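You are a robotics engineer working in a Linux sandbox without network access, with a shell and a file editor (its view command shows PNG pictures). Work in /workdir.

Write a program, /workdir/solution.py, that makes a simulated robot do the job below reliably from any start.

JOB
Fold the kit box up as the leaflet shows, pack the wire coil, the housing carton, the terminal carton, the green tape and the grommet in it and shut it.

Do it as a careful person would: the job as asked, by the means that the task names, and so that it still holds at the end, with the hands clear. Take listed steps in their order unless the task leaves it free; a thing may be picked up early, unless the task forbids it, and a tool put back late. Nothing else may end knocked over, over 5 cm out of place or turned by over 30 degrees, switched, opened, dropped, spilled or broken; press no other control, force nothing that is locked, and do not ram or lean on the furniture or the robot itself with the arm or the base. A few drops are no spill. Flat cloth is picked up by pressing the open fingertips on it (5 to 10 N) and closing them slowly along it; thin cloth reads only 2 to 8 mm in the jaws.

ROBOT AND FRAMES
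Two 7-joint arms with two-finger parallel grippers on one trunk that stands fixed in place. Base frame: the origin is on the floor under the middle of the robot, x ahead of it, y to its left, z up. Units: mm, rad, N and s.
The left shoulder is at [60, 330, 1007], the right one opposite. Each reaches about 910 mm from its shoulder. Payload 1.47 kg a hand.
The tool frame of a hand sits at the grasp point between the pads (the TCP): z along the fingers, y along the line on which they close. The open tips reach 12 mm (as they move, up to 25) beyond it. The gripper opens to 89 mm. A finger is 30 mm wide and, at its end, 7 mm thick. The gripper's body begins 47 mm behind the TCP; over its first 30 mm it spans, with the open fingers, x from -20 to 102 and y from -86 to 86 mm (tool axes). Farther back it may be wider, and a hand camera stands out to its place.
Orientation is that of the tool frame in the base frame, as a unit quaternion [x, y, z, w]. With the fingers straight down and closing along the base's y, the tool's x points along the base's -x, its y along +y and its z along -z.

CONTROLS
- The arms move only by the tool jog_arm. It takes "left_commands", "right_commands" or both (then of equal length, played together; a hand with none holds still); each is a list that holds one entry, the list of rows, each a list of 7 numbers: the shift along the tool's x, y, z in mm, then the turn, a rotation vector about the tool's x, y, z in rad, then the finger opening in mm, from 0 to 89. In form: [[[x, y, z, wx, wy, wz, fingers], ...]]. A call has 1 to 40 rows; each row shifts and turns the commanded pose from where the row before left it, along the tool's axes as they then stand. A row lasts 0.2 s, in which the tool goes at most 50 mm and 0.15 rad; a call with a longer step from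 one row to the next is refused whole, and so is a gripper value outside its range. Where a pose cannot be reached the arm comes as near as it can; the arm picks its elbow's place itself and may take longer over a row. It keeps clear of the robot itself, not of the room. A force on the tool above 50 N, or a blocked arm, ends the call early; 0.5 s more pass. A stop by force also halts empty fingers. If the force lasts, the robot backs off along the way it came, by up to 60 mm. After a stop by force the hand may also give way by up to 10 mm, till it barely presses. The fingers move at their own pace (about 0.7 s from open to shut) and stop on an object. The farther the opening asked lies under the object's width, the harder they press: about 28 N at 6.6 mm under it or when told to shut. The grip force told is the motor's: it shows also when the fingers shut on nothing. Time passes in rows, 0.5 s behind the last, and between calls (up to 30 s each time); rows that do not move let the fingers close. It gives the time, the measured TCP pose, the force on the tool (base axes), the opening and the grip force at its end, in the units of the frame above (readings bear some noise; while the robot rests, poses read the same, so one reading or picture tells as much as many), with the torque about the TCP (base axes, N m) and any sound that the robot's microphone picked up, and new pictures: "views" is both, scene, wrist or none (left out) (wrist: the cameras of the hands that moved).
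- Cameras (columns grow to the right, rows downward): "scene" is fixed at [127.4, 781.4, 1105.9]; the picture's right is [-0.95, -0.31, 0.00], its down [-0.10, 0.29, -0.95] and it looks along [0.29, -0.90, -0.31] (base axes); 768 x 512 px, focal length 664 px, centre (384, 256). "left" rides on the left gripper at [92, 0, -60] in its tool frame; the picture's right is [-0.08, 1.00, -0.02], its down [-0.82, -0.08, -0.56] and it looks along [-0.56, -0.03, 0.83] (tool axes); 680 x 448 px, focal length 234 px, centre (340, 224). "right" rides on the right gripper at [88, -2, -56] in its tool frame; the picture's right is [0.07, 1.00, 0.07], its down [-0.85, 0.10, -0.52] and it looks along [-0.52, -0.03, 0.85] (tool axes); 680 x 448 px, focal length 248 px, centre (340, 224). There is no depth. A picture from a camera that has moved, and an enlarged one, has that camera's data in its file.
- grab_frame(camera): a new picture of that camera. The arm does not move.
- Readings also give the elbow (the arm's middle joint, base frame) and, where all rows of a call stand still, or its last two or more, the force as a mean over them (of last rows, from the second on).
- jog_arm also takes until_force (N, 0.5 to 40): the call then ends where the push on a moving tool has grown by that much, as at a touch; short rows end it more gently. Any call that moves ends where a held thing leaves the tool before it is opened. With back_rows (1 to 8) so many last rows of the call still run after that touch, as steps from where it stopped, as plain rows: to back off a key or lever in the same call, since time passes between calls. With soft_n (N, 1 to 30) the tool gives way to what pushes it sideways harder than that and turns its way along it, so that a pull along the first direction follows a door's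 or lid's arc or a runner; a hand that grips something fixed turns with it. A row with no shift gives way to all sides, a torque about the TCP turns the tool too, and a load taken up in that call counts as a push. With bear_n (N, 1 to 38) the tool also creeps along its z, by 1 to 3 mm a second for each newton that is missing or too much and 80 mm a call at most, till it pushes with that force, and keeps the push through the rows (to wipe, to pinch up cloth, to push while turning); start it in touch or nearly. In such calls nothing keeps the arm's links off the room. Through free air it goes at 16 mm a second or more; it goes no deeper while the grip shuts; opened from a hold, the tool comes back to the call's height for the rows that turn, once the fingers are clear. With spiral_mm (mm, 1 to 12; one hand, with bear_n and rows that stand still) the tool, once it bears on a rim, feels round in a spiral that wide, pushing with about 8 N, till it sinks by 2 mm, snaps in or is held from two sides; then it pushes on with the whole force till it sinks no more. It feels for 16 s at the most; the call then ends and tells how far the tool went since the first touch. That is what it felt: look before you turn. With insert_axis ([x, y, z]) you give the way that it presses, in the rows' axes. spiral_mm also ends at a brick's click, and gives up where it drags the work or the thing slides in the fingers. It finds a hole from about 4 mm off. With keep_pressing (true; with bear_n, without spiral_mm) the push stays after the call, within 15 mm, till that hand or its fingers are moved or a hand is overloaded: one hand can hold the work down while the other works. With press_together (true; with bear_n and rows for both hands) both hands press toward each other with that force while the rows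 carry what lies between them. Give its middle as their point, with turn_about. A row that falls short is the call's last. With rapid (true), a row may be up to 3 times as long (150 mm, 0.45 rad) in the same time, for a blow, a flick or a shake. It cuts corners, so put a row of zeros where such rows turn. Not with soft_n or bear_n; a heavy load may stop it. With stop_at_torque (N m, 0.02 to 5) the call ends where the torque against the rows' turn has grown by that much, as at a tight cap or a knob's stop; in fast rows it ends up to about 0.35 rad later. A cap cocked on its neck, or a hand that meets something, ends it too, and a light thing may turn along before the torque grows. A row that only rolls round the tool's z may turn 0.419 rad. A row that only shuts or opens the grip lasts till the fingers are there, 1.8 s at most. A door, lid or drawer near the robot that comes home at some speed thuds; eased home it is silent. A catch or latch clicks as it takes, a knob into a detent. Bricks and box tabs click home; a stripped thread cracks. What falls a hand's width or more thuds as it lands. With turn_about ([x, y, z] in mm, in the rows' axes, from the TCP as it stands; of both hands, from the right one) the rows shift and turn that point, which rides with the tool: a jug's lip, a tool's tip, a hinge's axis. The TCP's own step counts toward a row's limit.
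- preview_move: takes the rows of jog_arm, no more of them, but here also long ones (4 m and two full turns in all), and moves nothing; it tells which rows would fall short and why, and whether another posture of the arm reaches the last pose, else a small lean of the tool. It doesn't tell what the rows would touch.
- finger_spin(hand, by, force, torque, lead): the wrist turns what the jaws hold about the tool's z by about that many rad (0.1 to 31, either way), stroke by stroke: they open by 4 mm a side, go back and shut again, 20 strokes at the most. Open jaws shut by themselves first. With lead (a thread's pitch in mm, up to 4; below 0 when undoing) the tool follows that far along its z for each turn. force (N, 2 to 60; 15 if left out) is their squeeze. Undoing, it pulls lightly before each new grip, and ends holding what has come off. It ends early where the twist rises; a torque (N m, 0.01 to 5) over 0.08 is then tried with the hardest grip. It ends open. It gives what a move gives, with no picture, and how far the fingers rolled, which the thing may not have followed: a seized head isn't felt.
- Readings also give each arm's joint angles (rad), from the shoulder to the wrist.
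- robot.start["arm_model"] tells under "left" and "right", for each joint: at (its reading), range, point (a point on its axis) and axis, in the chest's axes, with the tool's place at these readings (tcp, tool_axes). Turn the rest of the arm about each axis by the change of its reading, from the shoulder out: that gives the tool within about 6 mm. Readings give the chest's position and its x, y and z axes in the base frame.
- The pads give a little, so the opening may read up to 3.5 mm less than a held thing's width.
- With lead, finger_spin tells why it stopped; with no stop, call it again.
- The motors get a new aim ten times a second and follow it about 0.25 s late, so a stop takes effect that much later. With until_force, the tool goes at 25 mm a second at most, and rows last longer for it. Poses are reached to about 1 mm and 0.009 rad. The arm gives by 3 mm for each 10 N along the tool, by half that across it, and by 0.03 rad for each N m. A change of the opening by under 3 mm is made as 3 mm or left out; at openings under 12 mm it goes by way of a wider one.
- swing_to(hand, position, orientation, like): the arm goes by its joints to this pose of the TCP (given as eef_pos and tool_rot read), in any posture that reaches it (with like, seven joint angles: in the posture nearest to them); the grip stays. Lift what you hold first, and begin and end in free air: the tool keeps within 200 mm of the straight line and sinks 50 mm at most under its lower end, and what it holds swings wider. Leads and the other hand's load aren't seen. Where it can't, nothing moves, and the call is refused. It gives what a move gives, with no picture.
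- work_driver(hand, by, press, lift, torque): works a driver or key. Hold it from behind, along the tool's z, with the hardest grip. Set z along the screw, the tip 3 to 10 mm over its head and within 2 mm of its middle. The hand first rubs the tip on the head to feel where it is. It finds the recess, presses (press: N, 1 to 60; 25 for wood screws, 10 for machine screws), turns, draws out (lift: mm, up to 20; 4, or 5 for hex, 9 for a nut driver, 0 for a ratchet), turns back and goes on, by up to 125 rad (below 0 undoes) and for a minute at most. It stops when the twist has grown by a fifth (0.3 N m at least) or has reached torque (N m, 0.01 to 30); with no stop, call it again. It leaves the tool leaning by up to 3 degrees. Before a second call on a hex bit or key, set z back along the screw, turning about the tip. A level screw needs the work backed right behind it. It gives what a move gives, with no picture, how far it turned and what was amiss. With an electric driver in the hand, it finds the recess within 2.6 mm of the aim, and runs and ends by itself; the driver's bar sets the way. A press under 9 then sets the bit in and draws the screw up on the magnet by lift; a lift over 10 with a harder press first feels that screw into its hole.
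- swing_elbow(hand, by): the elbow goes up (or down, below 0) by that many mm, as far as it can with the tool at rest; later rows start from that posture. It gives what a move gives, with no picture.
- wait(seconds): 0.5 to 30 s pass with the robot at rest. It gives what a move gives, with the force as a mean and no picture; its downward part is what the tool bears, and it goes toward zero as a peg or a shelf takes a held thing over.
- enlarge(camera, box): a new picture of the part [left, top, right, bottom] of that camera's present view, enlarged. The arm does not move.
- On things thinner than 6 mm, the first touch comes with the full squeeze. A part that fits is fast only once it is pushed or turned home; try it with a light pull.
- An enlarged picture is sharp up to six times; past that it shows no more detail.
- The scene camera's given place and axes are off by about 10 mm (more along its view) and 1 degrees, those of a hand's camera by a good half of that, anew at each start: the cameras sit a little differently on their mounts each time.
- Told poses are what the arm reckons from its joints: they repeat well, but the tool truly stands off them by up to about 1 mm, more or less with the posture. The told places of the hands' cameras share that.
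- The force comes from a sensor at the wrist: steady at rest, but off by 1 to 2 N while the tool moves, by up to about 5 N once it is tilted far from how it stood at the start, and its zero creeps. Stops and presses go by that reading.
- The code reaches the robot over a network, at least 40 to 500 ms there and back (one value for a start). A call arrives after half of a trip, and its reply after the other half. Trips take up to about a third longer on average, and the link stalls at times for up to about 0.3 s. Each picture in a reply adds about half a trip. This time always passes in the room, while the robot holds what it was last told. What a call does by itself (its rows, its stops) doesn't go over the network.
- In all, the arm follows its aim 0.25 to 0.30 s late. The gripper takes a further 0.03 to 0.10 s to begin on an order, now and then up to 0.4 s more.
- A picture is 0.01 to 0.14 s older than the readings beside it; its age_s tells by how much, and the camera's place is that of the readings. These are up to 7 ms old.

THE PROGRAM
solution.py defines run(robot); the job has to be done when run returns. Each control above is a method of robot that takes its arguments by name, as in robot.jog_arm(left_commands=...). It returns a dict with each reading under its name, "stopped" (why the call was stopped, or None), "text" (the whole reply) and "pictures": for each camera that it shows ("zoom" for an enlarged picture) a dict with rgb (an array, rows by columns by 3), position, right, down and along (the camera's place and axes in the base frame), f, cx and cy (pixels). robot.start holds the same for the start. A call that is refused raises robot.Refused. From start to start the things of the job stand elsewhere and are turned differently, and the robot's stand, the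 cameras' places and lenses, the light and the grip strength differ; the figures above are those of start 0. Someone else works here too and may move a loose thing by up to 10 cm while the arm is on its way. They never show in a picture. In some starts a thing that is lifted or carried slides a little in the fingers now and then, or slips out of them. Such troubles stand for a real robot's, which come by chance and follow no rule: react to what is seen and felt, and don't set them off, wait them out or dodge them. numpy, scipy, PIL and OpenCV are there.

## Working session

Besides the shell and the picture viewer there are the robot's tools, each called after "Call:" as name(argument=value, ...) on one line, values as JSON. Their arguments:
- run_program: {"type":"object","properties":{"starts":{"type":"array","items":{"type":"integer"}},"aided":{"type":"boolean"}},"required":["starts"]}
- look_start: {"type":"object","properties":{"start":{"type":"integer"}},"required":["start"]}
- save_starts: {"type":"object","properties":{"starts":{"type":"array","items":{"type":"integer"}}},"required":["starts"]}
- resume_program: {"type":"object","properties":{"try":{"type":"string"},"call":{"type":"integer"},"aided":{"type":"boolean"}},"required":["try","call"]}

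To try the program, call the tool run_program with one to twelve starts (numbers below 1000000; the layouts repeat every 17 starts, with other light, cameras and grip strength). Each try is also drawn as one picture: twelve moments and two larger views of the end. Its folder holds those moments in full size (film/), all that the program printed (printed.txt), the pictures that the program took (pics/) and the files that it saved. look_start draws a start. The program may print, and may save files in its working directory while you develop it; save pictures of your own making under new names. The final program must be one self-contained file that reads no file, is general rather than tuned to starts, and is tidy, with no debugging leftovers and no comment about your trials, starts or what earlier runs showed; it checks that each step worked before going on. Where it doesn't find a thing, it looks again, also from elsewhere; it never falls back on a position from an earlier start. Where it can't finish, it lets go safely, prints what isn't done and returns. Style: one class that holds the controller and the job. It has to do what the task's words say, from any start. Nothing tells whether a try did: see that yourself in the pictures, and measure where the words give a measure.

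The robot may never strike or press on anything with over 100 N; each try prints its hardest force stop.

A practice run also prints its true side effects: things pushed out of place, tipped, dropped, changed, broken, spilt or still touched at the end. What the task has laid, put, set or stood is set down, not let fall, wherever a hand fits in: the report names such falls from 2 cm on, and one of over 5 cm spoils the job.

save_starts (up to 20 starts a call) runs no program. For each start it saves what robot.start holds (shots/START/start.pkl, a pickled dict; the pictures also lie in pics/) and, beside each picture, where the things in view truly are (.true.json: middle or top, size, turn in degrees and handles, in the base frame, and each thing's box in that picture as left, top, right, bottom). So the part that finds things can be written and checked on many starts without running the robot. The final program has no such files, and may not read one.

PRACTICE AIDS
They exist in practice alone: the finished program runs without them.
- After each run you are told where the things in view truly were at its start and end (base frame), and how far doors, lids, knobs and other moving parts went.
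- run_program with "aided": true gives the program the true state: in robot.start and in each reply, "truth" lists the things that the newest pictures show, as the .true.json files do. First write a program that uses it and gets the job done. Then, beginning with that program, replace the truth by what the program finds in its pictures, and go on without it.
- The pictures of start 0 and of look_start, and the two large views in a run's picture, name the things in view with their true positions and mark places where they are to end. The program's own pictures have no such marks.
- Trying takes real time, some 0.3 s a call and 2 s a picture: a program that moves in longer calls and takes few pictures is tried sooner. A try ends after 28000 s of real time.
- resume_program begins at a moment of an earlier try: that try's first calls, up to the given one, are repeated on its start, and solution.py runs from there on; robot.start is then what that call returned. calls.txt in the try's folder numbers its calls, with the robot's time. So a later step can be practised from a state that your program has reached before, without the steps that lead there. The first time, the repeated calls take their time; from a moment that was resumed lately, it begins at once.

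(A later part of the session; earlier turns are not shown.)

```bash
cd /workdir && ls runs/073_start1001 && cat runs/073_start1001/printed.txt && wc -l src/*.py && cat src/80_packing.py
```

```text
calls.txt
film
film.png
pics
printed.txt
solution.py
Stopped, because the parts did not all get into the box. Not done: packing the parts, shutting the box.
   28 src/10_head.py
   35 src/12_things.py
  101 src/20_math.py
  174 src/22_pictures.py
  209 src/30_motion.py
  179 src/40_sight.py
  129 src/50_handling.py
  117 src/60_layout.py
  268 src/70_folding.py
  127 src/80_packing.py
 1367 total

    # ------------------------------------------------------------------ packing and shutting

    def slot(self, name):
        """A part's place in the box and its heading there, in the base frame."""
        u, v, angle = PARTS[name].slot
        return self.to_base([u, v, 0]), heading(self.frame @ level(angle))

    def misplaced(self, name):
        """About how far the outline of a part lies from its place in the box; endless if it is outside."""
        seen, (middle, angle) = self.parts[name], self.slot(name)
        if not self.by_box(seen.middle, -12):
            return np.inf
        return np.linalg.norm(seen.middle - middle) + ('carton' in name) * abs(wrap(seen.angle - angle, 180)) / 2

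    def pack_part(self, hand, name):
        """Carries a part to its place in the box, or to a free spot if it cannot be taken as it has to go in."""
        grip, (middle, angle) = self.best_grip(hand, name, folded=True), self.slot(name)
        if name != 'wire coil':
            angle = self.bearing(hand, middle) + wrap(angle - self.bearing(hand, middle), 180)
        if not grip.fits:
            middle, angle = self.free_spot(hand, name, self.origin, self.frame), heading(grip.R[:, 0])
        if not (self.transfer(hand, name, grip, middle, angle - heading(grip.R[:, 0])) and grip.fits):
            self.measure(hand)

    def pack(self):
        """Packs the parts in turn until each has been seen in its place; every retry allows it more slack."""
        slack, checked = dict.fromkeys(PARTS, 3), set()
        for _ in range(45):
            due = [name for name in PARTS if name not in checked or self.misplaced(name) > slack[name] + 8]
            if not due:
                return
            name = due[0]
            hand, view = self.inspect(name)
            if self.by_box(self.parts[name].middle):
                self.locate(hand, view)
                self.note_parts([view], [name])
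            if self.misplaced(name) < slack[name]:
                checked.add(name)
            else:
                checked.discard(name)
                slack[name] *= 1.7
                self.pack_part(hand, name)
        raise RuntimeError('the parts did not all get into the box')

    def under_lid(self, angle, v):
        """The waypoint of a finger outside this point of the lid, which is in line with the back wall at this angle."""
        return self.aim(self.rear, lid_point(angle, 0, v, -12), SLANTED)

    def on_lid(self, angle):
        """The waypoint of a finger on the lid once that has turned by this angle on the upright back wall."""
        return self.aim(self.rear, V * BACK_CREASE + Z * RIM + turn(U, angle) @ [0, 12, 120], SLANTED)

    def tuck_flap(self):
        """Swings the lid over, while a finger holds the front wall and rocks on it to bend the flap in.

        Tells whether the flap went in; if not, the lid is let up again.
        """
        hand = self.rear
        self.measure(self.front)
        self.travel(self.front, self.aim(self.front, [0, -99, RIM + 4], upright(-V, -V, 30)), 90)
        self.press(self.front, -Z * 15)
        self.travel(hand, self.aim(hand, [0, 365, 9], SCOOP), 190)
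        scoop = [self.aim(hand, [0, v, z], SCOOP, step=13) for v, z in ((316, 9), (316, 9), (315, 50), (301, 90))]
        rise = [self.under_lid(*place) for place in ((45, 307), (60, 275), (75, 240), (92, 215))]
        self.move(hand, STAY, *scoop, *rise, step=20)
        self.wait(hand, 8)
        self.move(hand, *map(self.on_lid, (2, 10, 20, 30)))
        tucked = self.try_move(hand, *map(self.on_lid, range(35, 71, 5)), until_force=12)
        if tucked:
            self.press(self.front, -Z * 15, self.aim(self.front, self.tip(self.front), upright(-V, -V, 12)))
            tucked = self.try_move(hand, *map(self.on_lid, (74, 78, 82)), until_force=12)
        if not tucked:
            self.move(hand, Aim(self.tcp(hand) + Z * 30), *map(self.on_lid, (30, 15, 0)), *rise[::-1], step=20)
        self.release(self.front)
        self.move(self.front, Aim(self.tcp(self.front) - self.frame[:, 1] * 60))
        return tucked

    def shut_lid(self):
        """Tucks the flap in and presses the lid home; tells whether it was felt there and does not rise again."""
        hand = self.rear
        if not self.tuck_flap():
            return False
        home = not self.try_move(hand, self.on_lid(88), self.on_lid(100), until_force=9)
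        self.move(hand, self.on_lid(90))
        self.park(self.front)
        self.wait(hand, 6)
        self.move(hand, *map(self.on_lid, (75, 60)))
        free = self.wait(hand, 5)
        clear = self.try_move(hand, *map(self.on_lid, (75, 85)), until_force=5) and (self.wait(hand, 1) - free)[2] < 1.2
        self.move(hand, Aim(self.tcp(hand) + Z * 190))
        return home and clear

    def shut(self):
        insist('the lid did not shut', self.shut_lid)

    # ------------------------------------------------------------------ the job

    def let_go(self):
        """Sets down what a hand still carries, opens the fingers and takes the hands clear."""
        for hand in HANDS:
            with contextlib.suppress(RuntimeError, self.robot.Refused):
                self.release(hand)
                self.sync(hand)
                if self.holds(hand) and self.width(hand) > 13:
                    self.touch(hand, self.tip(hand)[2], step=5, force=3)
                self.move(hand, Aim(gap=self.width(hand) + 20), STAY)
        for hand in HANDS:
            with contextlib.suppress(RuntimeError, self.robot.Refused):
                self.park(hand)

    def run(self):
        steps = {'finding the things': self.survey, 'laying the blank out': self.lay_out,
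                 'folding the sides': self.fold_sides, 'folding the front': self.fold_front,
                 'folding the back': self.fold_back, 'folding the wings and the flap': self.fold_lid,
                 'packing the parts': self.pack, 'shutting the box': self.shut}
        for number, step in enumerate(steps.values()):
            try:
                step()
            except Exception as trouble:
                print(f'Stopped, because {trouble}. Not done: {", ".join(list(steps)[number:])}.')
                break
        self.let_go()


def run(robot):
    KitBoxJob(robot).run()
```

```bash
cd /workdir && cat src/50_handling.py src/60_layout.py
```

```text
    # ------------------------------------------------------------------ handling the parts

    def part_distance(self, points, but=None):
        """The level distance of base frame points from the nearest part."""
        distance = np.full(points.shape[:-1], np.inf)
        for name, seen in self.parts.items():
            if name != but:
                local = (points - seen.middle) @ turn(Z, seen.angle)
                length, width = np.divide(seen.size, 2)
                distance = np.minimum(distance, slab_distance(local, length, -width, width) if 'carton' in name
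                                      else np.linalg.norm(local[..., :2], axis=-1) - length)
        return distance

    def best_grip(self, hand, name, folded):
        """The grip with the most room round the hand, if the box is folded or flat. The coil is taken by its wall.

        Only an upright grip, across a carton, fits into the box; the others serve to bring a part into the open.
        """
        seen, grips = self.parts[name], []
        bearing = self.bearing(hand, seen.middle)
        oblong = seen.size[0] > 1.25 * seen.size[1] or 'carton' in name
        for skew, play, lean in itertools.product(range(0, 360, 90 if oblong else 15), (20, 10), (0, 20, -20)):
            angle, lengthwise = seen.angle + skew, oblong and skew % 180 > 0
            size = seen.size[0 if lengthwise else 1]
            width, curve = (size * .22, 12) if name == 'wire coil' else (size, 0)
            spot = seen.middle + level(angle + 90) * np.linalg.det(self.frame) * (size - width) / 2
            R = self.eased(hand, spot + Z * 70, upright(level(angle), level(angle), lean))[1]
            gap = min(OPEN, width + curve + play)
            fingers = spot + np.array([(x, side * (gap / 2 + y), 0) for x in (-15, 0, 15) for y in (0, 13)
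                                       for side in (1, -1)]) @ R.T
            body = spot + np.array([(x, side * y, z) for x, y, z in HAND_CORNERS for side in (1, -1)]) @ R.T
            low, high = self.part_distance(fingers, name).min(), look_up(self.room, body).min()
            if folded:
                high = min(high, 4 * slab_distance(self.to_box(body), 90, 240, 335).min().clip(-5))
                for fence in (WALLS, LID):
                    own_side = np.sign(slab_distance(self.to_box(seen.middle), *fence))
                    low = min(low, np.min(own_side * slab_distance(self.to_box(fingers), *fence)) - 3)
            room = min(low - 2, high / 8, gap - width - 6, 140 - abs(wrap(angle - bearing)))
            fits = not lengthwise and -R[2, 2] > cos(4)
            worth = min(room, 8) + play / 5 + 3 * fits - abs(wrap(angle - bearing)) / 90 - abs(lean) / 20
            grips.append(Grip(worth - 60 * abs(R[2, 1]), room, fits, spot, R, gap, width, 8 + 1.5 * curve))
        return max(grips, key=lambda grip: grip.worth)

    def inspect(self, name):
        """Looks at a part from right above it, and at its neighbours; returns the hand that looked and its view."""
        for attempt in range(5):
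            expected = self.parts[name].middle
            hand = self.nearer(expected)
            self.park(OTHER[hand])
            view = self.classify(self.look_down(hand, expected, 280 + 25 * attempt))
            self.note_parts([view], doubt=1, shift=120)
            missed = self.note_parts([view], [name])
            if missed:
                self.seek(name)
            if np.linalg.norm(self.parts[name].middle - expected) < 20 and (attempt or not missed):
                self.park(OTHER[hand])
                return hand, view
        raise RuntimeError(f'the {name} does not keep still')

    def by_box(self, point, margin=0):
        """Tells whether a place lies within this distance of the folded box's inside."""
        return self.folded and slab_distance(self.to_box(point), *WALLS) < margin

    def footing(self, point):
        """The top of the table or of the card at this place."""
        return np.array([*point[:2], self.origin[2] + CARD * (flat_distance(self.to_box(point)) < 0)])

    def headroom(self, start, end):
        """The height that clears everything between two places."""
        way = self.to_box(np.linspace(start, end, 30))
        if not self.folded:
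            return 45
        return np.max(np.interp(way[:, 1], [60, 230], [RIM + 14, 110]) * (slab_distance(way, 90, -95, 315) < 70),
                      initial=45)

    def take(self, hand, name, grip):
        """Closes the hand on a part; returns the TCP's place from the part's foot, or None at a miss."""
        foot = self.footing(self.parts[name].middle)
        clearance = PARTS[name].grip_height + 15 * abs(grip.R[2, 0]) + grip.width / 2 * abs(grip.R[2, 1])
        tcp = np.array([*grip.spot[:2], foot[2] + clearance]) - grip.R[:, 2] * tip_length(grip.width)
        boxed = self.by_box(foot, 40)
        above = 75 if boxed else 36
        self.travel(hand, Aim(tcp + Z * above, grip.R, grip.gap), self.headroom(self.tcp(hand), tcp) + 40)
        if self.touch(hand, above, step=5, force=4):
            self.move(hand, Aim(self.tcp(hand) + Z * 1.5))
            if self.tcp(hand)[2] > tcp[2] + (36 if boxed else 8):
                return None
        for squeeze in (4, 7.5, 11, 14.5):
            self.move(hand, Aim(gap=grip.width - squeeze), STAY)
            if self.holds(hand, 11):
                break
        taken = self.holds(hand) and .6 * grip.width < self.width(hand) < grip.width + 10
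        return self.sent[hand][0] - foot if taken else None

    def holds(self, hand, force=5):
        return self.now[hand + '_grip_force'] > force

    def set_down(self, hand, tcp, R):
        """Carries what the hand holds to a pose and lowers it; tells whether it came to stand there."""
        self.sync(hand)
        start = self.tcp(hand)
        floor = [-np.inf, -np.inf, tcp[2] + self.headroom(start, tcp)]
        self.move(hand, Aim(np.maximum(start, floor)), Aim(np.maximum(tcp, floor), R), step=30)
        for shift in (0, 6, -6, 12, -12):
            self.move(hand, Aim(tcp + R[:, 0] * shift + Z * 62, R))
            if not self.holds(hand):
                return False
            if not self.touch(hand, 56, step=5, force=3):
                self.touch(hand, self.tip(hand)[2] + 2, force=2.5)
            if self.tcp(hand)[2] < tcp[2] + 12:
                return self.holds(hand)
            self.move(hand, Aim(self.tcp(hand) + Z * 8))
        return False

    def transfer(self, hand, name, grip, middle, angle):
        """Takes a part and sets its middle down at this place, turned by this angle; tells whether that worked."""
        seen, change = self.parts[name], turn(Z, angle)
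        held = self.take(hand, name, grip)
        done = held is not None and self.set_down(hand, self.footing(middle) + change @ held, change @ grip.R)
        if done:
            self.parts[name] = seen._replace(middle=middle, angle=seen.angle + angle)
        elif held is not None and self.holds(hand):
            self.set_down(hand, self.footing(seen.middle) + held, grip.R)
        self.sync(hand)
        self.move(hand, Aim(gap=self.width(hand) + grip.play), STAY)
        self.move(hand, Aim(self.tcp(hand) + Z * 65), step=20)
        self.lift_elbow(hand)
        return done

    # ------------------------------------------------------------------ making room

    def swept_distance(self, points, origin, frame):
        """How far points are from the blank on its way to a pose, and from the fingers that lift its edges there."""
        angle = wrap(heading(frame[:, 1]) - heading(self.frame[:, 1]))
        local = (points - origin) @ frame
        distances = [slab_distance(local, 185, -50, 70), slab_distance(local, 45, -245, 0)]
        for t in np.linspace(0, 1, 7):
            between = self.origin + (origin - self.origin) * t
            distances.append(flat_distance((points - between) @ turn(Z, angle * t) @ self.frame))
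        return np.min(distances, 0)

    def in_the_way(self, origin, frame):
        distances = self.swept_distance(np.array([seen.middle for seen in self.parts.values()]), origin, frame)
        return [name for name, distance in zip(self.parts, distances) if distance < self.parts[name].size[0] / 2 + 10]

    def strain(self, origins, frame):
        """How much these poses lack table under the box, room for the hands and reach."""
        def at(*points):
            return origins[:, None] + np.array([(u, v, 0) for u, v in points]) @ frame.T

        lacks = [(3, 22 - look_up(self.inland, at((-92, -97), (-92, 97), (-40, -215), (-20, 330)))),
                 (3, 45 - look_up(self.room, at((195, -30), (195, 15), (195, 60), (160, -150), (160, 150), (100, 250),
                                                (0, -300), (60, 400), (40, 500), (20, 600), (0, 650)))),
                 (.1, 110 - look_up(self.room, at(*[(170, v) for v in range(-200, 501, 70)], (0, 620)))),
                 (2, np.minimum(*(self.reach(hand, at((165, 10))) for hand in HANDS)) + 10 - REACH),
                 (.3, self.reach(self.front, at((140, -130), (50, 50))) - REACH),
                 (.3, self.reach(self.rear, at((140, 130), (50, -50))) - REACH),
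                 (.3, 330 - self.reach(self.front, at((-165, 10), (0, -225)))),
                 (.3, 380 - self.reach(self.rear, at((0, 450), (0, 600))))]
        return sum(weight * lack.max(1).clip(0) for weight, lack in lacks)

    def work_pose(self):
        """The nearest pose of the blank in which both hands can do every fold."""
        origins = self.origin + np.array(list(itertools.product(range(-150, 151, 10), range(-300, 301, 15), [0])))
        skew = wrap(heading(self.frame[:, 1]) - 90, 180)
        options = []
        for angle in range(-100, 101, 4):
            if abs(skew + angle) < 22:
                frame = turn(Z, angle) @ self.frame
                shift = np.linalg.norm(origins - self.origin, axis=1) + 3 * abs(angle)
                cost = self.strain(origins, frame) + shift / 25 + 8 * (shift > 0) + max(0, abs(skew + angle) - 10)
                options += [(cost[i] + 5 * len(self.in_the_way(origins[i], frame)), origins[i], frame)
                            for i in np.argsort(cost)[:40]]
        return min(options, key=lambda option: option[0])[1:]

    def free_spot(self, hand, name, origin, frame):
        """A place near a part where it is easy to take and clear of the box and of its way to this pose."""
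        seen = self.parts[name]
        cells, radius = GRID + Z * self.origin[2], seen.size[0] / 2
        reach = self.reach(hand, cells)
        # Each distance, with what is wished for and what is needed.
        demands = [(self.inland - radius, 25, 0), (self.room, 120, 60), (reach, 370, 290),
                   (reach, REACH - 20, REACH + 70), (self.part_distance(cells, name) - radius, 40, 15),
                   (self.swept_distance(cells, origin, frame) - radius, 25, 17),
                   (slab_distance((cells - origin) @ frame, *LID), 110, 40)]
        lack = np.max([(wish - distance) / (wish - need) for distance, wish, need in demands], 0)
        cost = 600 * lack.clip(0) + np.linalg.norm(cells - seen.middle, axis=-1)
        return cells[np.unravel_index(cost.argmin(), cost.shape)]

    def set_aside(self, name, origin, frame):
        hand, _ = self.inspect(name)
        self.transfer(hand, name, self.best_grip(hand, name, self.folded), self.free_spot(hand, name, origin, frame), 0)

    def drag(self, origin, frame):
        """Slides the blank to a pose, with a fingertip on each of its far ears."""
        def fingers(z, step=None):
            plans = {}
            for hand in HANDS:
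                side = self.side(hand)
                aim = self.aim(hand, 113 * U + 120 * side + Z * z, upright(U, side, 15))
                p, R = self.eased(hand, aim.p, aim.R)
                plans[hand] = [Aim(p + Z * 15 * abs(R[2, 0]), R, 0, step)]
            return plans

        for hand in (self.front, self.rear):
            self.travel(hand, *fingers(25)[hand], 110)
        self.move_both(fingers(CARD + 3, 10))
        self.move_both(dict.fromkeys(HANDS, [STAY] * 3), bear_n=10)
        start, to_lid = self.origin, self.frame[:, 1]
        angle = wrap(heading(frame[:, 1]) - heading(to_lid))
        plans = {hand: [] for hand in HANDS}
        for t in np.linspace(0, 1, 8):
            self.set_pose(start + (origin - start) * t, turn(Z, angle * t) @ to_lid)
            for hand, aims in fingers(CARD - 3, 10).items():
                plans[hand] += aims
        self.move_both(plans, bear_n=10)
        self.move_both({hand: [Aim(self.tcp(hand) + Z * 110)] for hand in HANDS}, step=20)

    def measure(self, hand):
        """Locates the box from above; returns the view."""
        self.park(OTHER[hand])
        view = self.look_down(hand, self.to_base(V * (0 if self.folded else 60)))
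        self.locate(hand, view)
        return view

    def lay_out(self):
        """Moves parts aside and slides the blank to where it can be folded."""
        origin, frame = self.work_pose()
        for attempt in range(14):
            blocking = self.in_the_way(origin, frame)
            if blocking:
                self.set_aside(blocking[0], origin, frame)
                continue
            self.measure(self.front)
            near = np.linalg.norm(self.origin - origin) < 25 and self.frame[:, 1] @ frame[:, 1] > cos(4)
            easy = self.strain(self.origin[None], self.frame) < self.strain(origin[None], frame) + 8 + 3 * attempt
            if near and easy and not self.in_the_way(self.origin, self.frame):
                break
            if not self.in_the_way(origin, frame):
                self.drag(origin, frame)
        else:
            raise RuntimeError('the blank could not be brought into reach')
        for name in PARTS:
            if self.best_grip(self.nearer(self.parts[name].middle), name, folded=True).room < 3:
                self.set_aside(name, self.origin, self.frame)
```

View /workdir/runs/073_start1001/film.png

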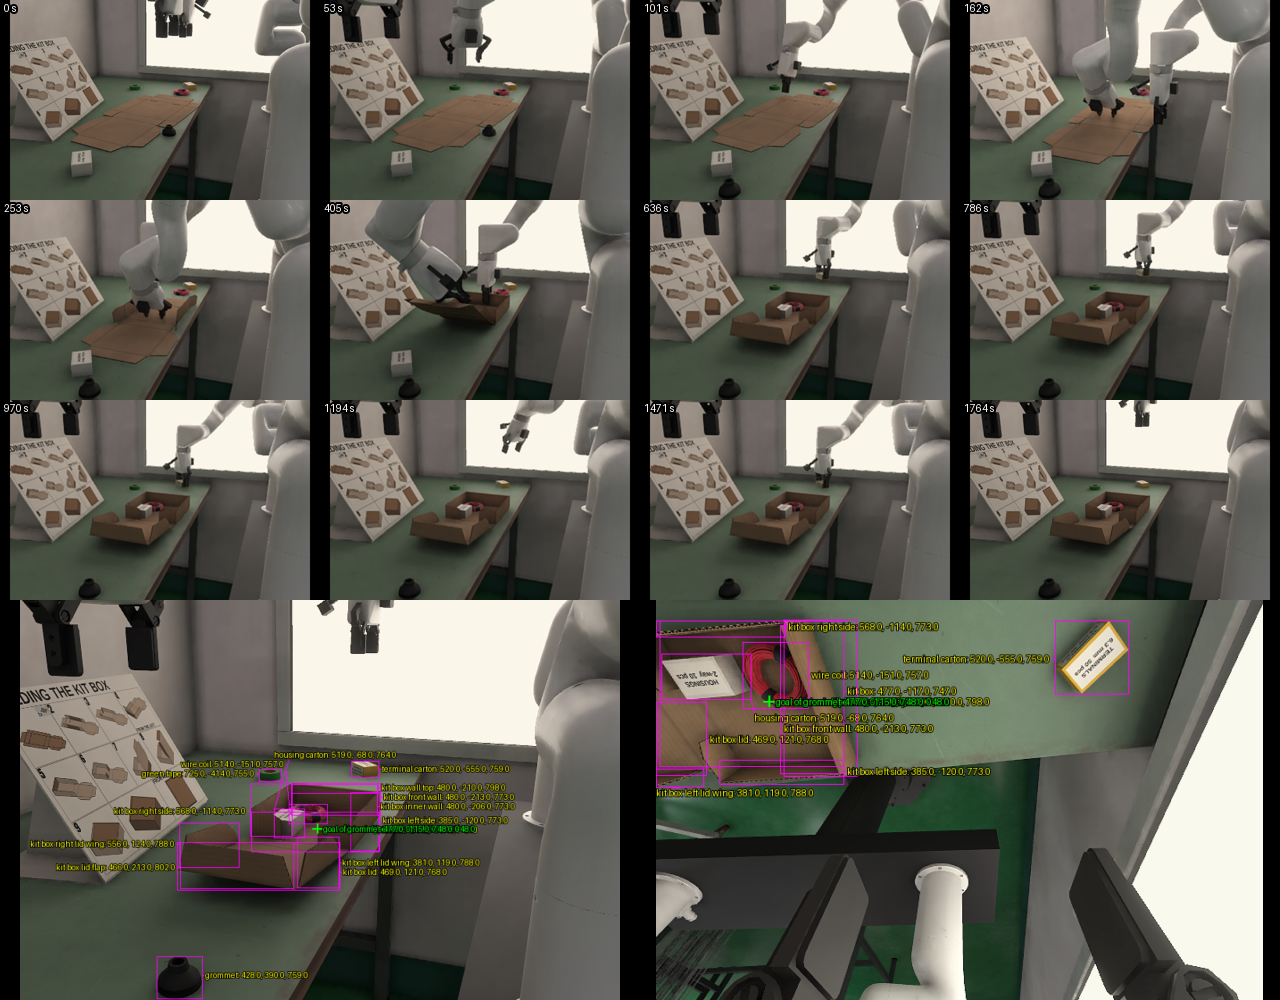

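```bash
cd /workdir && sed -n 255,300p runs/073_start1001/calls.txt | cut -c1-200; cat dev.py; cat src/10_head.py src/12_things.py src/20_math.py
```

```text
255 591.6 s jog_arm
256 592.8 s wait
257 593.0 s grab_frame
258 596.3 s jog_arm
259 597.5 s wait
260 597.7 s grab_frame
261 601.2 s jog_arm
262 603.6 s jog_arm
263 604.9 s jog_arm
264 606.2 s jog_arm
265 607.6 s jog_arm
266 608.5 s jog_arm
267 611.7 s jog_arm
268 613.6 s jog_arm
269 615.0 s jog_arm
270 616.5 s jog_arm
271 620.0 s jog_arm
272 621.2 s wait
273 621.4 s grab_frame
274 624.7 s jog_arm
275 625.9 s wait
276 626.1 s grab_frame
277 629.7 s jog_arm
278 632.0 s jog_arm
279 633.3 s jog_arm
280 634.7 s jog_arm
281 636.0 s jog_arm
282 636.9 s jog_arm
283 640.1 s jog_arm
284 642.1 s jog_arm
285 643.4 s jog_arm
286 644.9 s jog_arm
287 648.5 s jog_arm
288 649.7 s wait
289 649.9 s grab_frame
290 653.0 s jog_arm
291 654.2 s wait
292 654.4 s grab_frame
293 658.0 s jog_arm
294 660.3 s jog_arm
295 661.8 s jog_arm
296 663.2 s jog_arm
297 664.5 s jog_arm
298 665.5 s jog_arm
299 668.6 s jog_arm
300 670.4 s jog_arm
import pickle,glob,re,sys,time
exec(''.join(open(f).read() for f in sorted(glob.glob('/workdir/src/*.py'))))
from vs import sheet
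np.set_printoptions(precision=2, suppress=True, linewidth=200)
def surveys(pat='runs/04[89]_start*/survey.pkl'):
    for f in sorted(glob.glob('/workdir/'+pat),key=lambda f:int(re.findall(r'start(\d+)',f)[0])):
        yield int(re.findall(r'start(\d+)',f)[0]),pickle.load(open(f,'rb'))
LOC={'kit box':(0,0),'kit box lid':(0,239.5),'kit box back wall':(0,122.5),'kit box lid flap':(0,351.5),'kit box left side':(-117,0),'kit box right side':(117,0),'kit box front wall':(0,-122.5),'kit box inner wall':(0,-179.5),'kit box left front ear':(-117.5,-122.5),'kit box left back ear':(-117.5,121.5),'kit box left lid wing':(-107,243),'kit box right lid wing':(107,243)}
def truepose(T):
    A=np.array([LOC[k] for k in LOC if k in T],float); C=np.array([T[k]['centre'][:2] for k in LOC if k in T])
    a=A-A.mean(0); c=C-C.mean(0); yaw=np.degrees(np.arctan2((a[:,0]*c[:,1]-a[:,1]*c[:,0]).sum(),(a*c).sum()))
    B=turn(Z,yaw); o=C.mean(0)-B[:2,:2]@A.mean(0)
    return np.array([*o,T['kit box']['foot_top_z'][0]]),yaw
def job():
    j=KitBoxJob.__new__(KitBoxJob); j.flat=np.ones(len(OUTLINE),bool); j.bare=j.card_tint=None; j.parts={}; j.packed=[]
    j.shoulder=lambda h:np.array([60,330.*SIDE[h],1007]); return j
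def load(run,step):
    j=KitBoxJob.__new__(KitBoxJob); d=pickle.load(open(f'/workdir/runs/{run}/state_{step}.pkl','rb'))
    j.__dict__.update(d,outline=Outline(*d['outline']),parts={k:Sighting(*v) for k,v in d['parts'].items()}); return j
def views(run):
    return [dict(v,clear=unhidden(v)) for v in pickle.load(open(f'/workdir/runs/{run}/views.pkl','rb'))]
PAL={'table':(0,70,60),'card':(120,80,40),'red':(255,0,0),'white':(255,255,255),'yellow':(255,255,0),'green':(0,255,0),'black':(80,80,255)}
def paint(v):
    im=np.zeros_like(v['rgb'])
    for k,c in PAL.items(): im[v['colours'][k]]=c
    return im
"""Folds the kit box as its leaflet shows, packs the five parts in it and shuts it.

Box frame: the origin lies on the table under the middle of the box's floor, v points to the
lid, u to the side wall that is farther from the robot, z up. The hand on the lid's side is the
"rear" hand, the other the "front" hand. Lengths are in mm, forces in N, angles in degrees.
"""
import contextlib
import itertools
import re
from collections import namedtuple

import cv2
import numpy as np
from scipy import ndimage, optimize
from scipy.spatial.transform import Rotation

X, Y, Z = U, V, _ = np.eye(3)
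HANDS = ('left', 'right')
SIDE = {'left': 1, 'right': -1}
OTHER = {'left': 'right', 'right': 'left'}
OPEN = 89
REACH = 690
ARM, WRIST_BEHIND, WRIST_ASIDE = 624, 247, 76
HAND_CORNERS = [(0, 86, -45), (112, 35, -80), (-57, 30, -100), (0, 55, -200)]

# One waypoint of a hand: TCP, tool axes, finger opening, longest row. None keeps what was.
Aim = namedtuple('Aim', 'p R gap step', defaults=(None,) * 4)
STAY = Aim()

# The blank: card thickness, creases and half of its outline, in the box frame.
CARD = 2.8
SIDE_CREASE, SIDE_EDGE, EAR_CREASE, WING_CREASE = 91.6, 142.7, 93.2, 86.8
FRONT_EDGE, FRONT_WALL, BACK_CREASE, FLAP_CREASE = -203, -93.5, 96.5, 330.3
RIM = 52.7
HALF_BLANK = [(0, -203), (33, -203), (35, -206.5), (65, -206.5), (67, -203), (85.7, -203), (89, -156),
              (89, -152.7), (130.6, -152.7), (140.8, -132.5), (140.8, -94), (142.7, -92), (142.7, 92),
              (140.8, 94), (140.8, 132.5), (130.6, 152.7), (92, 152.7), (113, 171), (130, 199.5),
              (130, 307), (88, 323.6), (82.2, 331), (70.5, 373.3), (0, 373.3)]
HALF_TRAY = [(0, -98.3), (92.2, -98.3), (92.2, 90)]
# The walls of the folded box, and the wings and the flap of its open lid: half width, first v, last v.
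WALLS, LID = (91, -93, 92), (88, 92, 330)

# The parts: colour, rough size, the heights of their widest outline and of the fingertips that take
# them, and their place in the box as (u, v, heading of the hand's camera while they are set down).
Part = namedtuple('Part', 'colour size widest grip_height slot')
PARTS = {'wire coil': Part('red', (79, 77, 17), 9, 2, (38, -38, 45)),
         'housing carton': Part('white', (70, 48, 30), 30, 6, (44, 47, 90)),
         'terminal carton': Part('yellow', (62, 42, 26), 26, 6, (-45, -48, 0)),
         'green tape': Part('green', (54, 54, 19), 19, 3, (-38, 11, 67)),
         'grommet': Part('black', (41, 41, 26), 6, 2, (-22, 64, 94))}

# What shows of the box from above: points of its edge on the table, their outward directions, its height there.
Outline = namedtuple('Outline', 'points outward height')
# An edge of the blank: a point of it, the directions outward and along it, and that of the lifting hand's camera.
Edge = namedtuple('Edge', 'point out along camera')
# A part as a picture shows it: how doubtful that is, its foot's middle, its outline's size and heading.
Sighting = namedtuple('Sighting', 'doubt middle size angle')
# A way to take a part: its merit, the room left, whether it fits into the box, the place on the table,
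# the tool axes, the opening, the part's width, and how much the fingers open to let go.
Grip = namedtuple('Grip', 'worth room fits spot R gap width play')

CELL = 5
GRID = np.stack(np.meshgrid(np.arange(0, 1100, CELL), np.arange(-950, 950, CELL), 0., indexing='ij'), -1)[:, :, 0]


def insist(failure, step, *arguments, tries=3):
    """Repeats a step until it tells that it worked."""
    if not any(step(*arguments) for _ in range(tries)):
        raise RuntimeError(failure)


def unit(v):
    return np.asarray(v, float) / np.linalg.norm(v)


def turn(axis, angle):
    return Rotation.from_rotvec(unit(axis) * np.radians(angle)).as_matrix()


def cos(angle):
    return np.cos(np.radians(angle))


def sin(angle):
    return np.sin(np.radians(angle))


def heading(v):
    return np.degrees(np.arctan2(v[1], v[0]))


def level(angle):
    """The horizontal direction with this heading."""
    return X * cos(angle) + Y * sin(angle)


def wrap(angle, period=360):
    return (angle + period / 2) % period - period / 2


def axes(fingers, camera):
    """Tool axes with the fingers along one direction and the camera toward another."""
    z = unit(fingers)
    x = unit(camera - z * (camera @ z))
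    return np.column_stack([x, np.cross(z, x), z])


def upright(camera, toward=X, lean=0):
    """Tool axes with the fingers down and the wrist leaning toward a direction."""
    return axes(-Z * cos(lean) - toward * sin(lean), camera)


DOWN, SCOOP, SLANTED = upright(U), upright(U, V, 45), upright(-V, V, 45)


def tip_length(gap):
    """How far the fingertips reach beyond the TCP at this opening."""
    return np.interp(gap, [0, 20, 45, 60, 75, 89], [24, 25, 23.5, 21.3, 17.5, 12.2])


def forward(arm, q):
    """TCP, tool axes and Jacobian (mm and rad for each rad) of an arm at joint angles q."""
    R, t, points, spindles = np.eye(3), np.zeros(3), [], []
    turns = Rotation.from_rotvec(arm['axis'] * (q - arm['at'])[:, None]).as_matrix()
    for M, point, axis in zip(turns, arm['point'], arm['axis']):
        points.append(R @ point + t)
        spindles.append(R @ axis)
        t, R = t + R @ (point - M @ point), R @ M
    tcp = R @ arm['tcp'] + t
    return tcp, R @ arm['tool_axes'], np.hstack([np.cross(spindles, tcp - points), spindles]).T


def inverse(arm, q, p, R, rounds=4):
    """Joint angles near q for a pose; the wrist's roll is left without limits."""
    q = np.array(q, float)
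    scale = np.array([300., 300, 300, 1, 1, 1])
    for _ in range(rounds):
        tcp, tool, J = forward(arm, q)
        J = J / scale[:, None]
        error = np.r_[p - tcp, Rotation.from_matrix(R @ tool.T).as_rotvec()] / scale
        change = J.T @ np.linalg.solve(J @ J.T + 1e-3 * np.eye(6), error)
        q += change / max(1, abs(change).max() / .4)
    return q


def lid_point(angle, u, v, inward=0):
    """Where a point of the flat lid is in the box frame once the back wall has turned by this angle."""
    return V * BACK_CREASE + Z * CARD / 2 + turn(U, angle) @ [u, v - BACK_CREASE, inward]


def tilted(angle, point):
    """Where a point of the box is once the box is lifted by its front wall and tilted by this angle."""
    return V * FRONT_WALL + Z * angle * .6 + turn(U, angle) @ (point - V * FRONT_WALL)


def slab_distance(points, half_width, first, last):
    """The level distance of box frame points from a rectangle that lies along v; below zero inside."""
    d = np.stack([abs(points[..., 0]) - half_width, abs(points[..., 1] - (first + last) / 2) - (last - first) / 2])
    return np.hypot(*np.maximum(d, 0)) + np.minimum(d.max(0), 0)


def flat_distance(points):
    """The level distance of box frame points from the flat blank."""
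    return np.min([slab_distance(points, *slab) for slab in ((143, -153, 153), (88, -207, 373), (130, 175, 315))], 0)
```

```bash
cd /workdir && cat src/30_motion.py src/40_sight.py
```

```text
class KitBoxJob:
    def __init__(self, robot):
        self.robot = robot
        self.now = dict(robot.start)
        self.gap = dict.fromkeys(HANDS, OPEN)
        self.sent, self.arm, self.mount, self.press_axis = {}, {}, {}, {}
        self.lens_error = {hand: np.zeros(14) for hand in HANDS}
        chest = np.array(robot.start['chest position'])
        for hand in HANDS:
            self.sync(hand)
            arm = {key: np.array(value, float) for key, value in robot.start['arm_model'][hand].items()}
            arm.update(point=arm['point'] + chest, tcp=arm['tcp'] + chest, tool_axes=arm['tool_axes'].T)
            self.arm[hand] = arm
            self.mount[hand] = self.tool(hand).T @ (robot.start['pictures'][hand]['position'] - self.tcp(hand))
        self.set_pose([0, 0, 740], Y)
        self.outline = BLANK
        self.inland = self.room = np.full(GRID.shape[:2], 1000.)
        self.bare = self.card_tint = None
        self.parts, self.folded = {}, False

    # ------------------------------------------------------------------ readings

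    def tcp(self, hand):
        return np.array(self.now[hand + '_eef_pos'], float)

    def tool(self, hand):
        return Rotation.from_quat(self.now[hand + '_tool_rot']).as_matrix()

    def width(self, hand):
        return self.now[hand + '_gripper_width']

    def force(self, hand):
        return np.array(self.now[hand + '_ft_force'], float)

    def joints(self, hand):
        return np.array(self.now[hand + '_joint angles'], float)

    def shoulder(self, hand):
        return self.arm[hand]['point'][0]

    def side(self, hand):
        """The direction along v, in the box frame, toward this hand's own side."""
        return V if hand == self.rear else -V

    def tip(self, hand):
        """The point between the fingertips, in the box frame."""
        return self.to_box(self.tcp(hand) + self.tool(hand)[:, 2] * tip_length(self.width(hand)))

    def to_base(self, points):
        return self.origin + np.asarray(points, float) @ self.frame.T

    def to_box(self, points):
        return (points - self.origin) @ self.frame

    def jacobian(self, hand, point):
        """How a point that rides on the hand shifts and turns with each joint."""
        J = forward(self.arm[hand], self.joints(hand))[2]
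        return np.vstack([J[:3] + np.cross(J[3:].T, point - self.tcp(hand)).T, J[3:]])

    def give(self, hand):
        """How far the fingertips yield to a force, in mm for each N."""
        R = self.tool(hand)
        J = self.jacobian(hand, self.tcp(hand) + R[:, 2] * tip_length(0))[:3]
        return J @ np.diag([1.1] * 4 + [1.5] * 3) @ J.T / 1e6 + R @ np.diag([.13, .13, .26]) @ R.T

    # ------------------------------------------------------------------ motion

    def sync(self, *hands):
        self.sent.update({hand: (self.tcp(hand), self.tool(hand)) for hand in hands})

    def aim(self, hand, tip, R=DOWN, gap=0, step=None, load=(0, 0, 0)):
        """The waypoint for fingertips that bear a load at this place with these tool axes, all in the box frame."""
        tip, R = self.to_base(tip), axes(self.frame @ R[:, 2], self.frame @ R[:, 0])
        return Aim(tip - R[:, 2] * tip_length(gap) - self.give(hand) @ self.frame @ load, R, gap, step)

    def eased(self, hand, p, R):
        """The pose, leaning about the fingertips toward the shoulder as far as the arm's length calls for."""
        wrist = p - R[:, 2] * WRIST_BEHIND - self.shoulder(hand)
        spindle = np.cross(R[:, 2], wrist)
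        excess = np.hypot(wrist @ R[:, 2], np.linalg.norm(spindle) - WRIST_ASIDE) - ARM
        leaning = turn(spindle, max(0, excess) / 4.2) @ R
        return p + (R - leaning)[:, 2] * tip_length(0), leaning

    def path(self, hand, aims, step, swing):
        """One pose for each row through the waypoints, rolling the way that the wrist allows."""
        (p, R), gap, q, poses = self.sent[hand], self.gap[hand], self.joints(hand), []
        arm = self.arm[hand]
        for aim in aims:
            goal, Q = p if aim.p is None else aim.p, R if aim.R is None else aim.R
            if aim.p is not None:
                goal, Q = self.eased(hand, goal, Q)
            gap = gap if aim.gap is None else aim.gap
            quat = Rotation.from_matrix(R.T @ Q).as_quat()
            roll = wrap(2 * np.degrees(np.arctan2(quat[2], quat[3])))
            lean = Rotation.from_matrix(R.T @ Q @ turn(Z, -roll)).as_rotvec()
            options = []
            for roll in (roll, roll - np.copysign(360, roll)):
                n = int(np.ceil(max(.5, np.linalg.norm(goal - p) / (aim.step or step),
                                    np.hypot(np.linalg.norm(lean), np.radians(roll)) / swing)))
                leg = [Aim(p + (goal - p) * t, R @ Rotation.from_rotvec(lean * t).as_matrix() @ turn(Z, roll * t), gap)
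                       for t in np.arange(1, n + 1) / n]
                end = q
                for pose in leg[2::3] + leg[-1:]:
                    end = inverse(arm, end, pose.p, pose.R, 3)
                options.append((abs(end[6]), leg, end))
                if abs(end[6]) < np.pi or n < 3:
                    break
            _, leg, q = min(options, key=lambda option: option[0])
            poses += leg
            p, R = goal, Q
        return poses

    def move_both(self, plans, step=45, swing=.14, **options):
        """Plays waypoints for one or both hands; tells whether they ran to their end.

        Card that springs off shut fingers ends a call like a lost load, so that stop is passed over.
        """
        paths = {hand: self.path(hand, aims, step, swing) for hand, aims in plans.items()}
        length, done = max(map(len, paths.values())), 0
        while done < length:
            rows = {}
            for hand, path in paths.items():
                part = (path + path[-1:] * (length - len(path)))[done:done + 36]
                part = self.path(hand, part[:1], 49, .149) + part[1:]
                rows[hand + '_commands'] = [[
                    [*map(float, R.T @ (b.p - p)), *map(float, Rotation.from_matrix(R.T @ b.R).as_rotvec()),
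                     float(np.clip(b.gap, 0, OPEN))] for (p, R, *_), b in zip([self.sent[hand]] + part, part)]]
                self.sent[hand], self.gap[hand] = part[-1][:2], part[-1].gap
            count = max(len(own) for own, in rows.values())
            for own, in rows.values():
                own += [[0] * 6 + own[-1][6:]] * (count - len(own))
            self.note(self.robot.jog_arm(**rows, **options))
            for hand in paths:
                lag = np.linalg.norm(self.tcp(hand) - self.sent[hand][0])
                if 'bear_n' in options:
                    self.sync(hand)
                elif lag > 6 + 1.2 * np.linalg.norm(self.force(hand)):
                    self.sync(hand)
                    self.now['stopped'] = f'the {hand} arm fell short by {lag:.0f} mm'
            let_go = re.search(r'row (\d+).*left the tool', self.now['stopped'] or '')
            if self.now['stopped'] and not let_go:
                return False
            done += int(let_go[1]) if let_go else 36
        return True

    def note(self, reply):
        self.now.update({'stopped': None, **reply})
        if self.now['stopped']:
            self.sync(*HANDS)

    def try_move(self, hand, *aims, **options):
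        return self.move_both({hand: aims}, **options)

    def move(self, hand, *aims, **options):
        if not self.try_move(hand, *aims, **options):
            raise RuntimeError(f'a move was stopped: {self.now["stopped"]}')

    def wait(self, hand, seconds=.5):
        """Rests; returns the mean force on a hand, in the box frame."""
        self.note(self.robot.wait(seconds=seconds))
        return self.now.get(hand + '_mean force', self.force(hand)) @ self.frame

    def travel(self, hand, aim, height):
        """Goes up, across with the fingertips at least this high over the table, and down to the aim."""
        self.sync(hand)
        floor = [-np.inf, -np.inf, self.origin[2] + height + tip_length(0)]
        self.move(hand, Aim(np.maximum(self.tcp(hand), floor)), Aim(np.maximum(aim.p, floor), aim.R, aim.gap), aim)

    def touch(self, hand, depth, step=1.5, force=2):
        """Goes down by up to this depth; tells whether the hand met something."""
        return not self.try_move(hand, Aim(self.sent[hand][0] - Z * depth), step=step, until_force=force)

    def park(self, *hands):
        """Puts the hands up beside the work, with the elbows over the shoulders."""
        for hand in hands:
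            self.release(hand)
            place = np.array([480, 390 * SIDE[hand], self.origin[2] + 320])
            if np.linalg.norm(self.tcp(hand) - place) > 20:
                self.travel(hand, Aim(place, upright(X), OPEN), 220)
            q = self.joints(hand)
            if abs(q[2]) > .4:
                self.note(self.robot.swing_to(
                    hand=hand, position=self.now[hand + '_eef_pos'], orientation=self.now[hand + '_tool_rot'],
                    like=[float(angle) for angle in (q[0] + q[2], q[1], 0, q[3], 0, q[5], q[6])]))
                self.sync(hand)

    def lift_elbow(self, hand):
        """Brings an elbow that has strayed sideways, toward the room, back up over its arm."""
        sideways = level(self.bearing(hand, self.tcp(hand) - self.tool(hand)[:, 2] * WRIST_BEHIND) + 90)
        if abs(sideways @ (self.now[hand + '_elbow'] - self.shoulder(hand))) > 60:
            with contextlib.suppress(self.robot.Refused):
                self.note(self.robot.swing_elbow(hand=hand, by=150))

    def reach(self, hand, points):
        return np.linalg.norm((points - self.shoulder(hand))[..., :2], axis=-1)

    def bearing(self, hand, point):
        return heading(point - self.shoulder(hand))

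    def nearer(self, point):
        return min(HANDS, key=lambda hand: self.reach(hand, point))

    def within(self, hand, point, nearest, farthest):
        """The point, drawn along its bearing into a range of distances from the shoulder."""
        reach = self.reach(hand, point)
        return point + level(self.bearing(hand, point)) * (np.clip(reach, nearest, farthest) - reach)


    # ------------------------------------------------------------------ sight

    def photo(self, hand):
        """A view from a hand's camera."""
        self.wait(hand)
        picture = self.robot.grab_frame(camera=hand)['pictures'][hand]
        eye = np.array(picture['position'], float)
        view = dict(hand=hand, rgb=picture['rgb'], eye=eye, f=picture['f'], jacobian=self.jacobian(hand, eye),
                    axes=np.column_stack([picture['right'], picture['down'], picture['along']]),
                    centre=np.array([picture['cx'], picture['cy']]) - .5,
                    hands={h: (self.tcp(h), self.tool(h), self.width(h)) for h in HANDS})
        view = corrected(view, self.lens_error[hand])
        return dict(view, clear=unhidden(view))

    def overhead(self, hand, eye, bearing, tilt):
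        """The waypoint that puts a hand's camera at this place; at a tilt of 30 it looks straight down."""
        R = upright(level(bearing), level(bearing), -tilt)
        return Aim(eye - R @ self.mount[hand], R, OPEN)

    def look_down(self, hand, point, height=280):
        """A view from right above a point of the table, or from a little beyond one that is near the shoulder."""
        eye = self.within(hand, point, np.interp(self.reach(hand, point), [380, 520], [430, 520]), 850) + Z * height
        tilt = np.interp(self.reach(hand, eye), [420, 560], [0, 30])
        self.travel(hand, self.overhead(hand, eye, self.bearing(hand, point), tilt), 175)
        return self.photo(hand)

    def set_pose(self, origin, to_lid):
        """Sets the box frame, with u pointing away from the robot."""
        across = np.cross(to_lid, Z)
        self.origin = np.array(origin, float)
        self.frame = np.column_stack([across * np.copysign(1, across[0]), to_lid, Z])
        self.rear, self.front = HANDS if to_lid[1] > 0 else HANDS[::-1]

    def fit_outline(self, views, reaches, trust):
        """Fits the box frame and the cameras' errors, smaller the more they are trusted, to the outline.

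        Returns the share of the visible outline that matches in the worst view, and the errors.
        """
        origin, frame, outline = self.origin, self.frame, self.outline

        def model(x, view):
            view = corrected(view, x[3:].reshape(2, -1)[HANDS.index(view['hand'])])
            R = turn(Z, x[2]) @ frame
            points, normals = origin + [*x[:2], 0] + outline.points @ R.T, outline.outward @ R.T
            points[:, 2] += outline.height * (np.sum((view['eye'] - points) * normals, 1) < 0)
            return view, points, normals

        def misses(x):
            return [np.sum((pixels - project(*model(x, view)[:2])) * across, 1)[found]
                    for view, (pixels, across, found) in zip(views, edges)]

        def costs(x):
            return np.r_[np.arcsinh(np.concatenate(misses(x)) / .4), x[:3] / 50, x[3:] * trust]

        x = np.zeros(31)
        for reach in reaches:
            edges = [card_edges(*model(x, view), reach) for view in views]
            x = optimize.least_squares(costs, x, max_nfev=20).x
        self.set_pose(origin + [*x[:2], 0], turn(Z, x[2]) @ frame[:, 1])
        due = [np.isfinite(sample(view['clear'], edge[0])[:, 0]).sum() for view, edge in zip(views, edges)]
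        return min(np.sum(abs(miss) < 1.5) / max(n, 40) for miss, n in zip(misses(x), due)), x[3:].reshape(2, -1)

    def classify(self, view):
        """Adds the colour masks to a view."""
        points = self.to_base(BLANK.points + BLANK.outward * 15) if self.bare is None else self.bare
        tint = tints(view, points[flat_distance(self.to_box(points)) > 5])
        if self.card_tint is None:
            on_card = self.to_base(BLANK.points - BLANK.outward * 12)
            self.card_tint = np.nanmedian(sample(tint, project(view, on_card)), 0)
        return dict(view, colours=colours(tint, self.card_tint))

    def chart(self, views):
        """Maps how far each place lies inside the table's edge, and how far from anything tall."""
        cells = GRID + Z * self.origin[2]

        def seen(mask_of):
            return np.any([morph(sample(mask_of(view), project(view, cells)) > .5, cv2.MORPH_OPEN, 3)
                           for view in views], 0)

        table = seen(lambda view: view['colours']['table'])
        known = (flat_distance(self.to_box(cells)) < 10) | (self.part_distance(cells) < 30)
        pieces, _ = ndimage.label(morph(table, cv2.MORPH_OPEN, 7) | known)
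        table &= np.isin(pieces, pieces[known])
        before = GRID[..., 0] < np.polyval(near_edge(table), GRID[..., 1])
        hull = cv2.convexHull(np.int32(np.argwhere(table & ~before)[:, ::-1]))
        top = cv2.fillConvexPoly(np.zeros(table.shape, np.uint8), hull, 1) > 0
        walls = seen(lambda view: np.isfinite(view['clear'][..., 0])) & ~seen(lambda view: view['colours']['floor'])
        tall = morph(np.where(top, ~(table | known), walls & ~before), cv2.MORPH_OPEN, 7)
        pieces, _ = ndimage.label(tall)
        self.inland = depth_in(top)
        self.room = depth_in(~np.isin(pieces, pieces[tall & (self.inland > -20)]))
        self.bare = cells[table & (self.inland > 15)][::7]

    def note_parts(self, views, names=PARTS, doubt=4, shift=np.inf):
        """Keeps the best sighting of each part, up to a distance from the last; returns the names of those not seen."""
        missing = []
        for name in names:
            found = [seen for view in views for seen in sightings(view, name, self.origin[2])
                     if seen.doubt < doubt and look_up(self.inland, seen.middle[None]) > -5
                     and np.linalg.norm(seen.middle - self.parts.get(name, seen).middle) < shift]
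            if found:
                self.parts[name] = min(found, key=lambda seen: seen.doubt)
            else:
                missing.append(name)
        return missing

    def locate(self, hand, view):
        """Measures where the box lies now, with what is in it, if need be in a second view from higher up."""
        pose = self.origin, self.frame[:, 1]
        packed = {name: self.to_box(seen.middle) for name, seen in self.parts.items() if self.by_box(seen.middle)}
        for attempt in range(3):
            if attempt == 2:
                view = self.look_down(hand, self.origin, 400)
            if attempt:
                origin, yaw = search_outline([view], self.origin[2], self.outline)
                self.set_pose(origin, level(yaw + 90))
            if self.fit_outline([view], (12, 6, 3, 2), trust=100)[0] > .7:
                for name, place in packed.items():
                    self.parts[name] = self.parts[name]._replace(middle=self.to_base(place))
                return
            self.set_pose(*pose)
        raise RuntimeError('the box is not to be seen')

    def wide_views(self):
        """Two views from each hand that cover the table."""
        views = []
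        for x, y, tilt in ((560, 250, 0), (590, 290, 25)):
            self.move_both({hand: [self.overhead(hand, np.array([x, y * SIDE[hand], 1150 + 1.6 * tilt]), 0, tilt)]
                            for hand in HANDS})
            views += [self.photo(hand) for hand in HANDS]
        return views

    def survey(self):
        """Finds the blank, feels the table's height, calibrates the cameras and maps the table."""
        self.move_both({hand: [Aim(np.maximum(self.tcp(hand), [0, -np.inf, 1060]))] for hand in HANDS})
        for _ in range(3):
            wide, close, heights = self.wide_views(), [], []
            origin, yaw = search_outline(wide, self.origin[2], self.outline)
            self.set_pose(origin, level(yaw + 90))
            self.park(*HANDS)
            for hand in HANDS:
                middle = self.within(hand, self.to_base([0, 85, 0]), 450, 620)
                bearing = self.bearing(hand, middle)
                self.travel(hand, Aim(self.within(hand, self.origin, 0, 660) + Z * 60, upright(level(bearing)), 0), 150)
                if not self.touch(hand, 70, step=3, force=3):
                    raise RuntimeError('the table was not felt')
                heights.append(self.tip(hand)[2] - CARD)
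                for side in (bearing - 80, bearing + 80):
                    self.travel(hand, self.overhead(hand, middle + level(side) * 50 + Z * 300, side, 20), 100)
                    close.append(self.photo(hand))
                self.park(hand)
            self.origin[2] += np.mean(heights)
            match, errors = self.fit_outline(wide + close, (14, 9, 6, 4, 2), trust=2)
            if match > .6 and np.ptp(heights) < 2.5:
                break
        else:
            raise RuntimeError('the blank was not found')
        self.lens_error = dict(zip(HANDS, errors))
        views = [self.classify(corrected(view, self.lens_error[view['hand']])) for view in close + wide]
        missing = self.note_parts(views)
        self.chart(views)
        for name in missing:
            views += self.seek(name)
            self.chart(views)

    def seek(self, name):
        """Looks over the table, piece by piece, until a part is seen; returns the views."""
        places = [np.array([x, y, self.origin[2]]) for y in (-400, 400, -130, 130) for x in (500, 700)]
        if name in self.parts:
            places.sort(key=lambda place: np.linalg.norm(place - self.parts[name].middle))
        views = []
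        for place in places:
            hand = self.nearer(place)
            self.park(OTHER[hand])
            views.append(self.classify(self.look_down(hand, place, 420)))
            if not self.note_parts(views[-1:], [name]):
                return views
        raise RuntimeError(f'the {name} is not to be seen')
```

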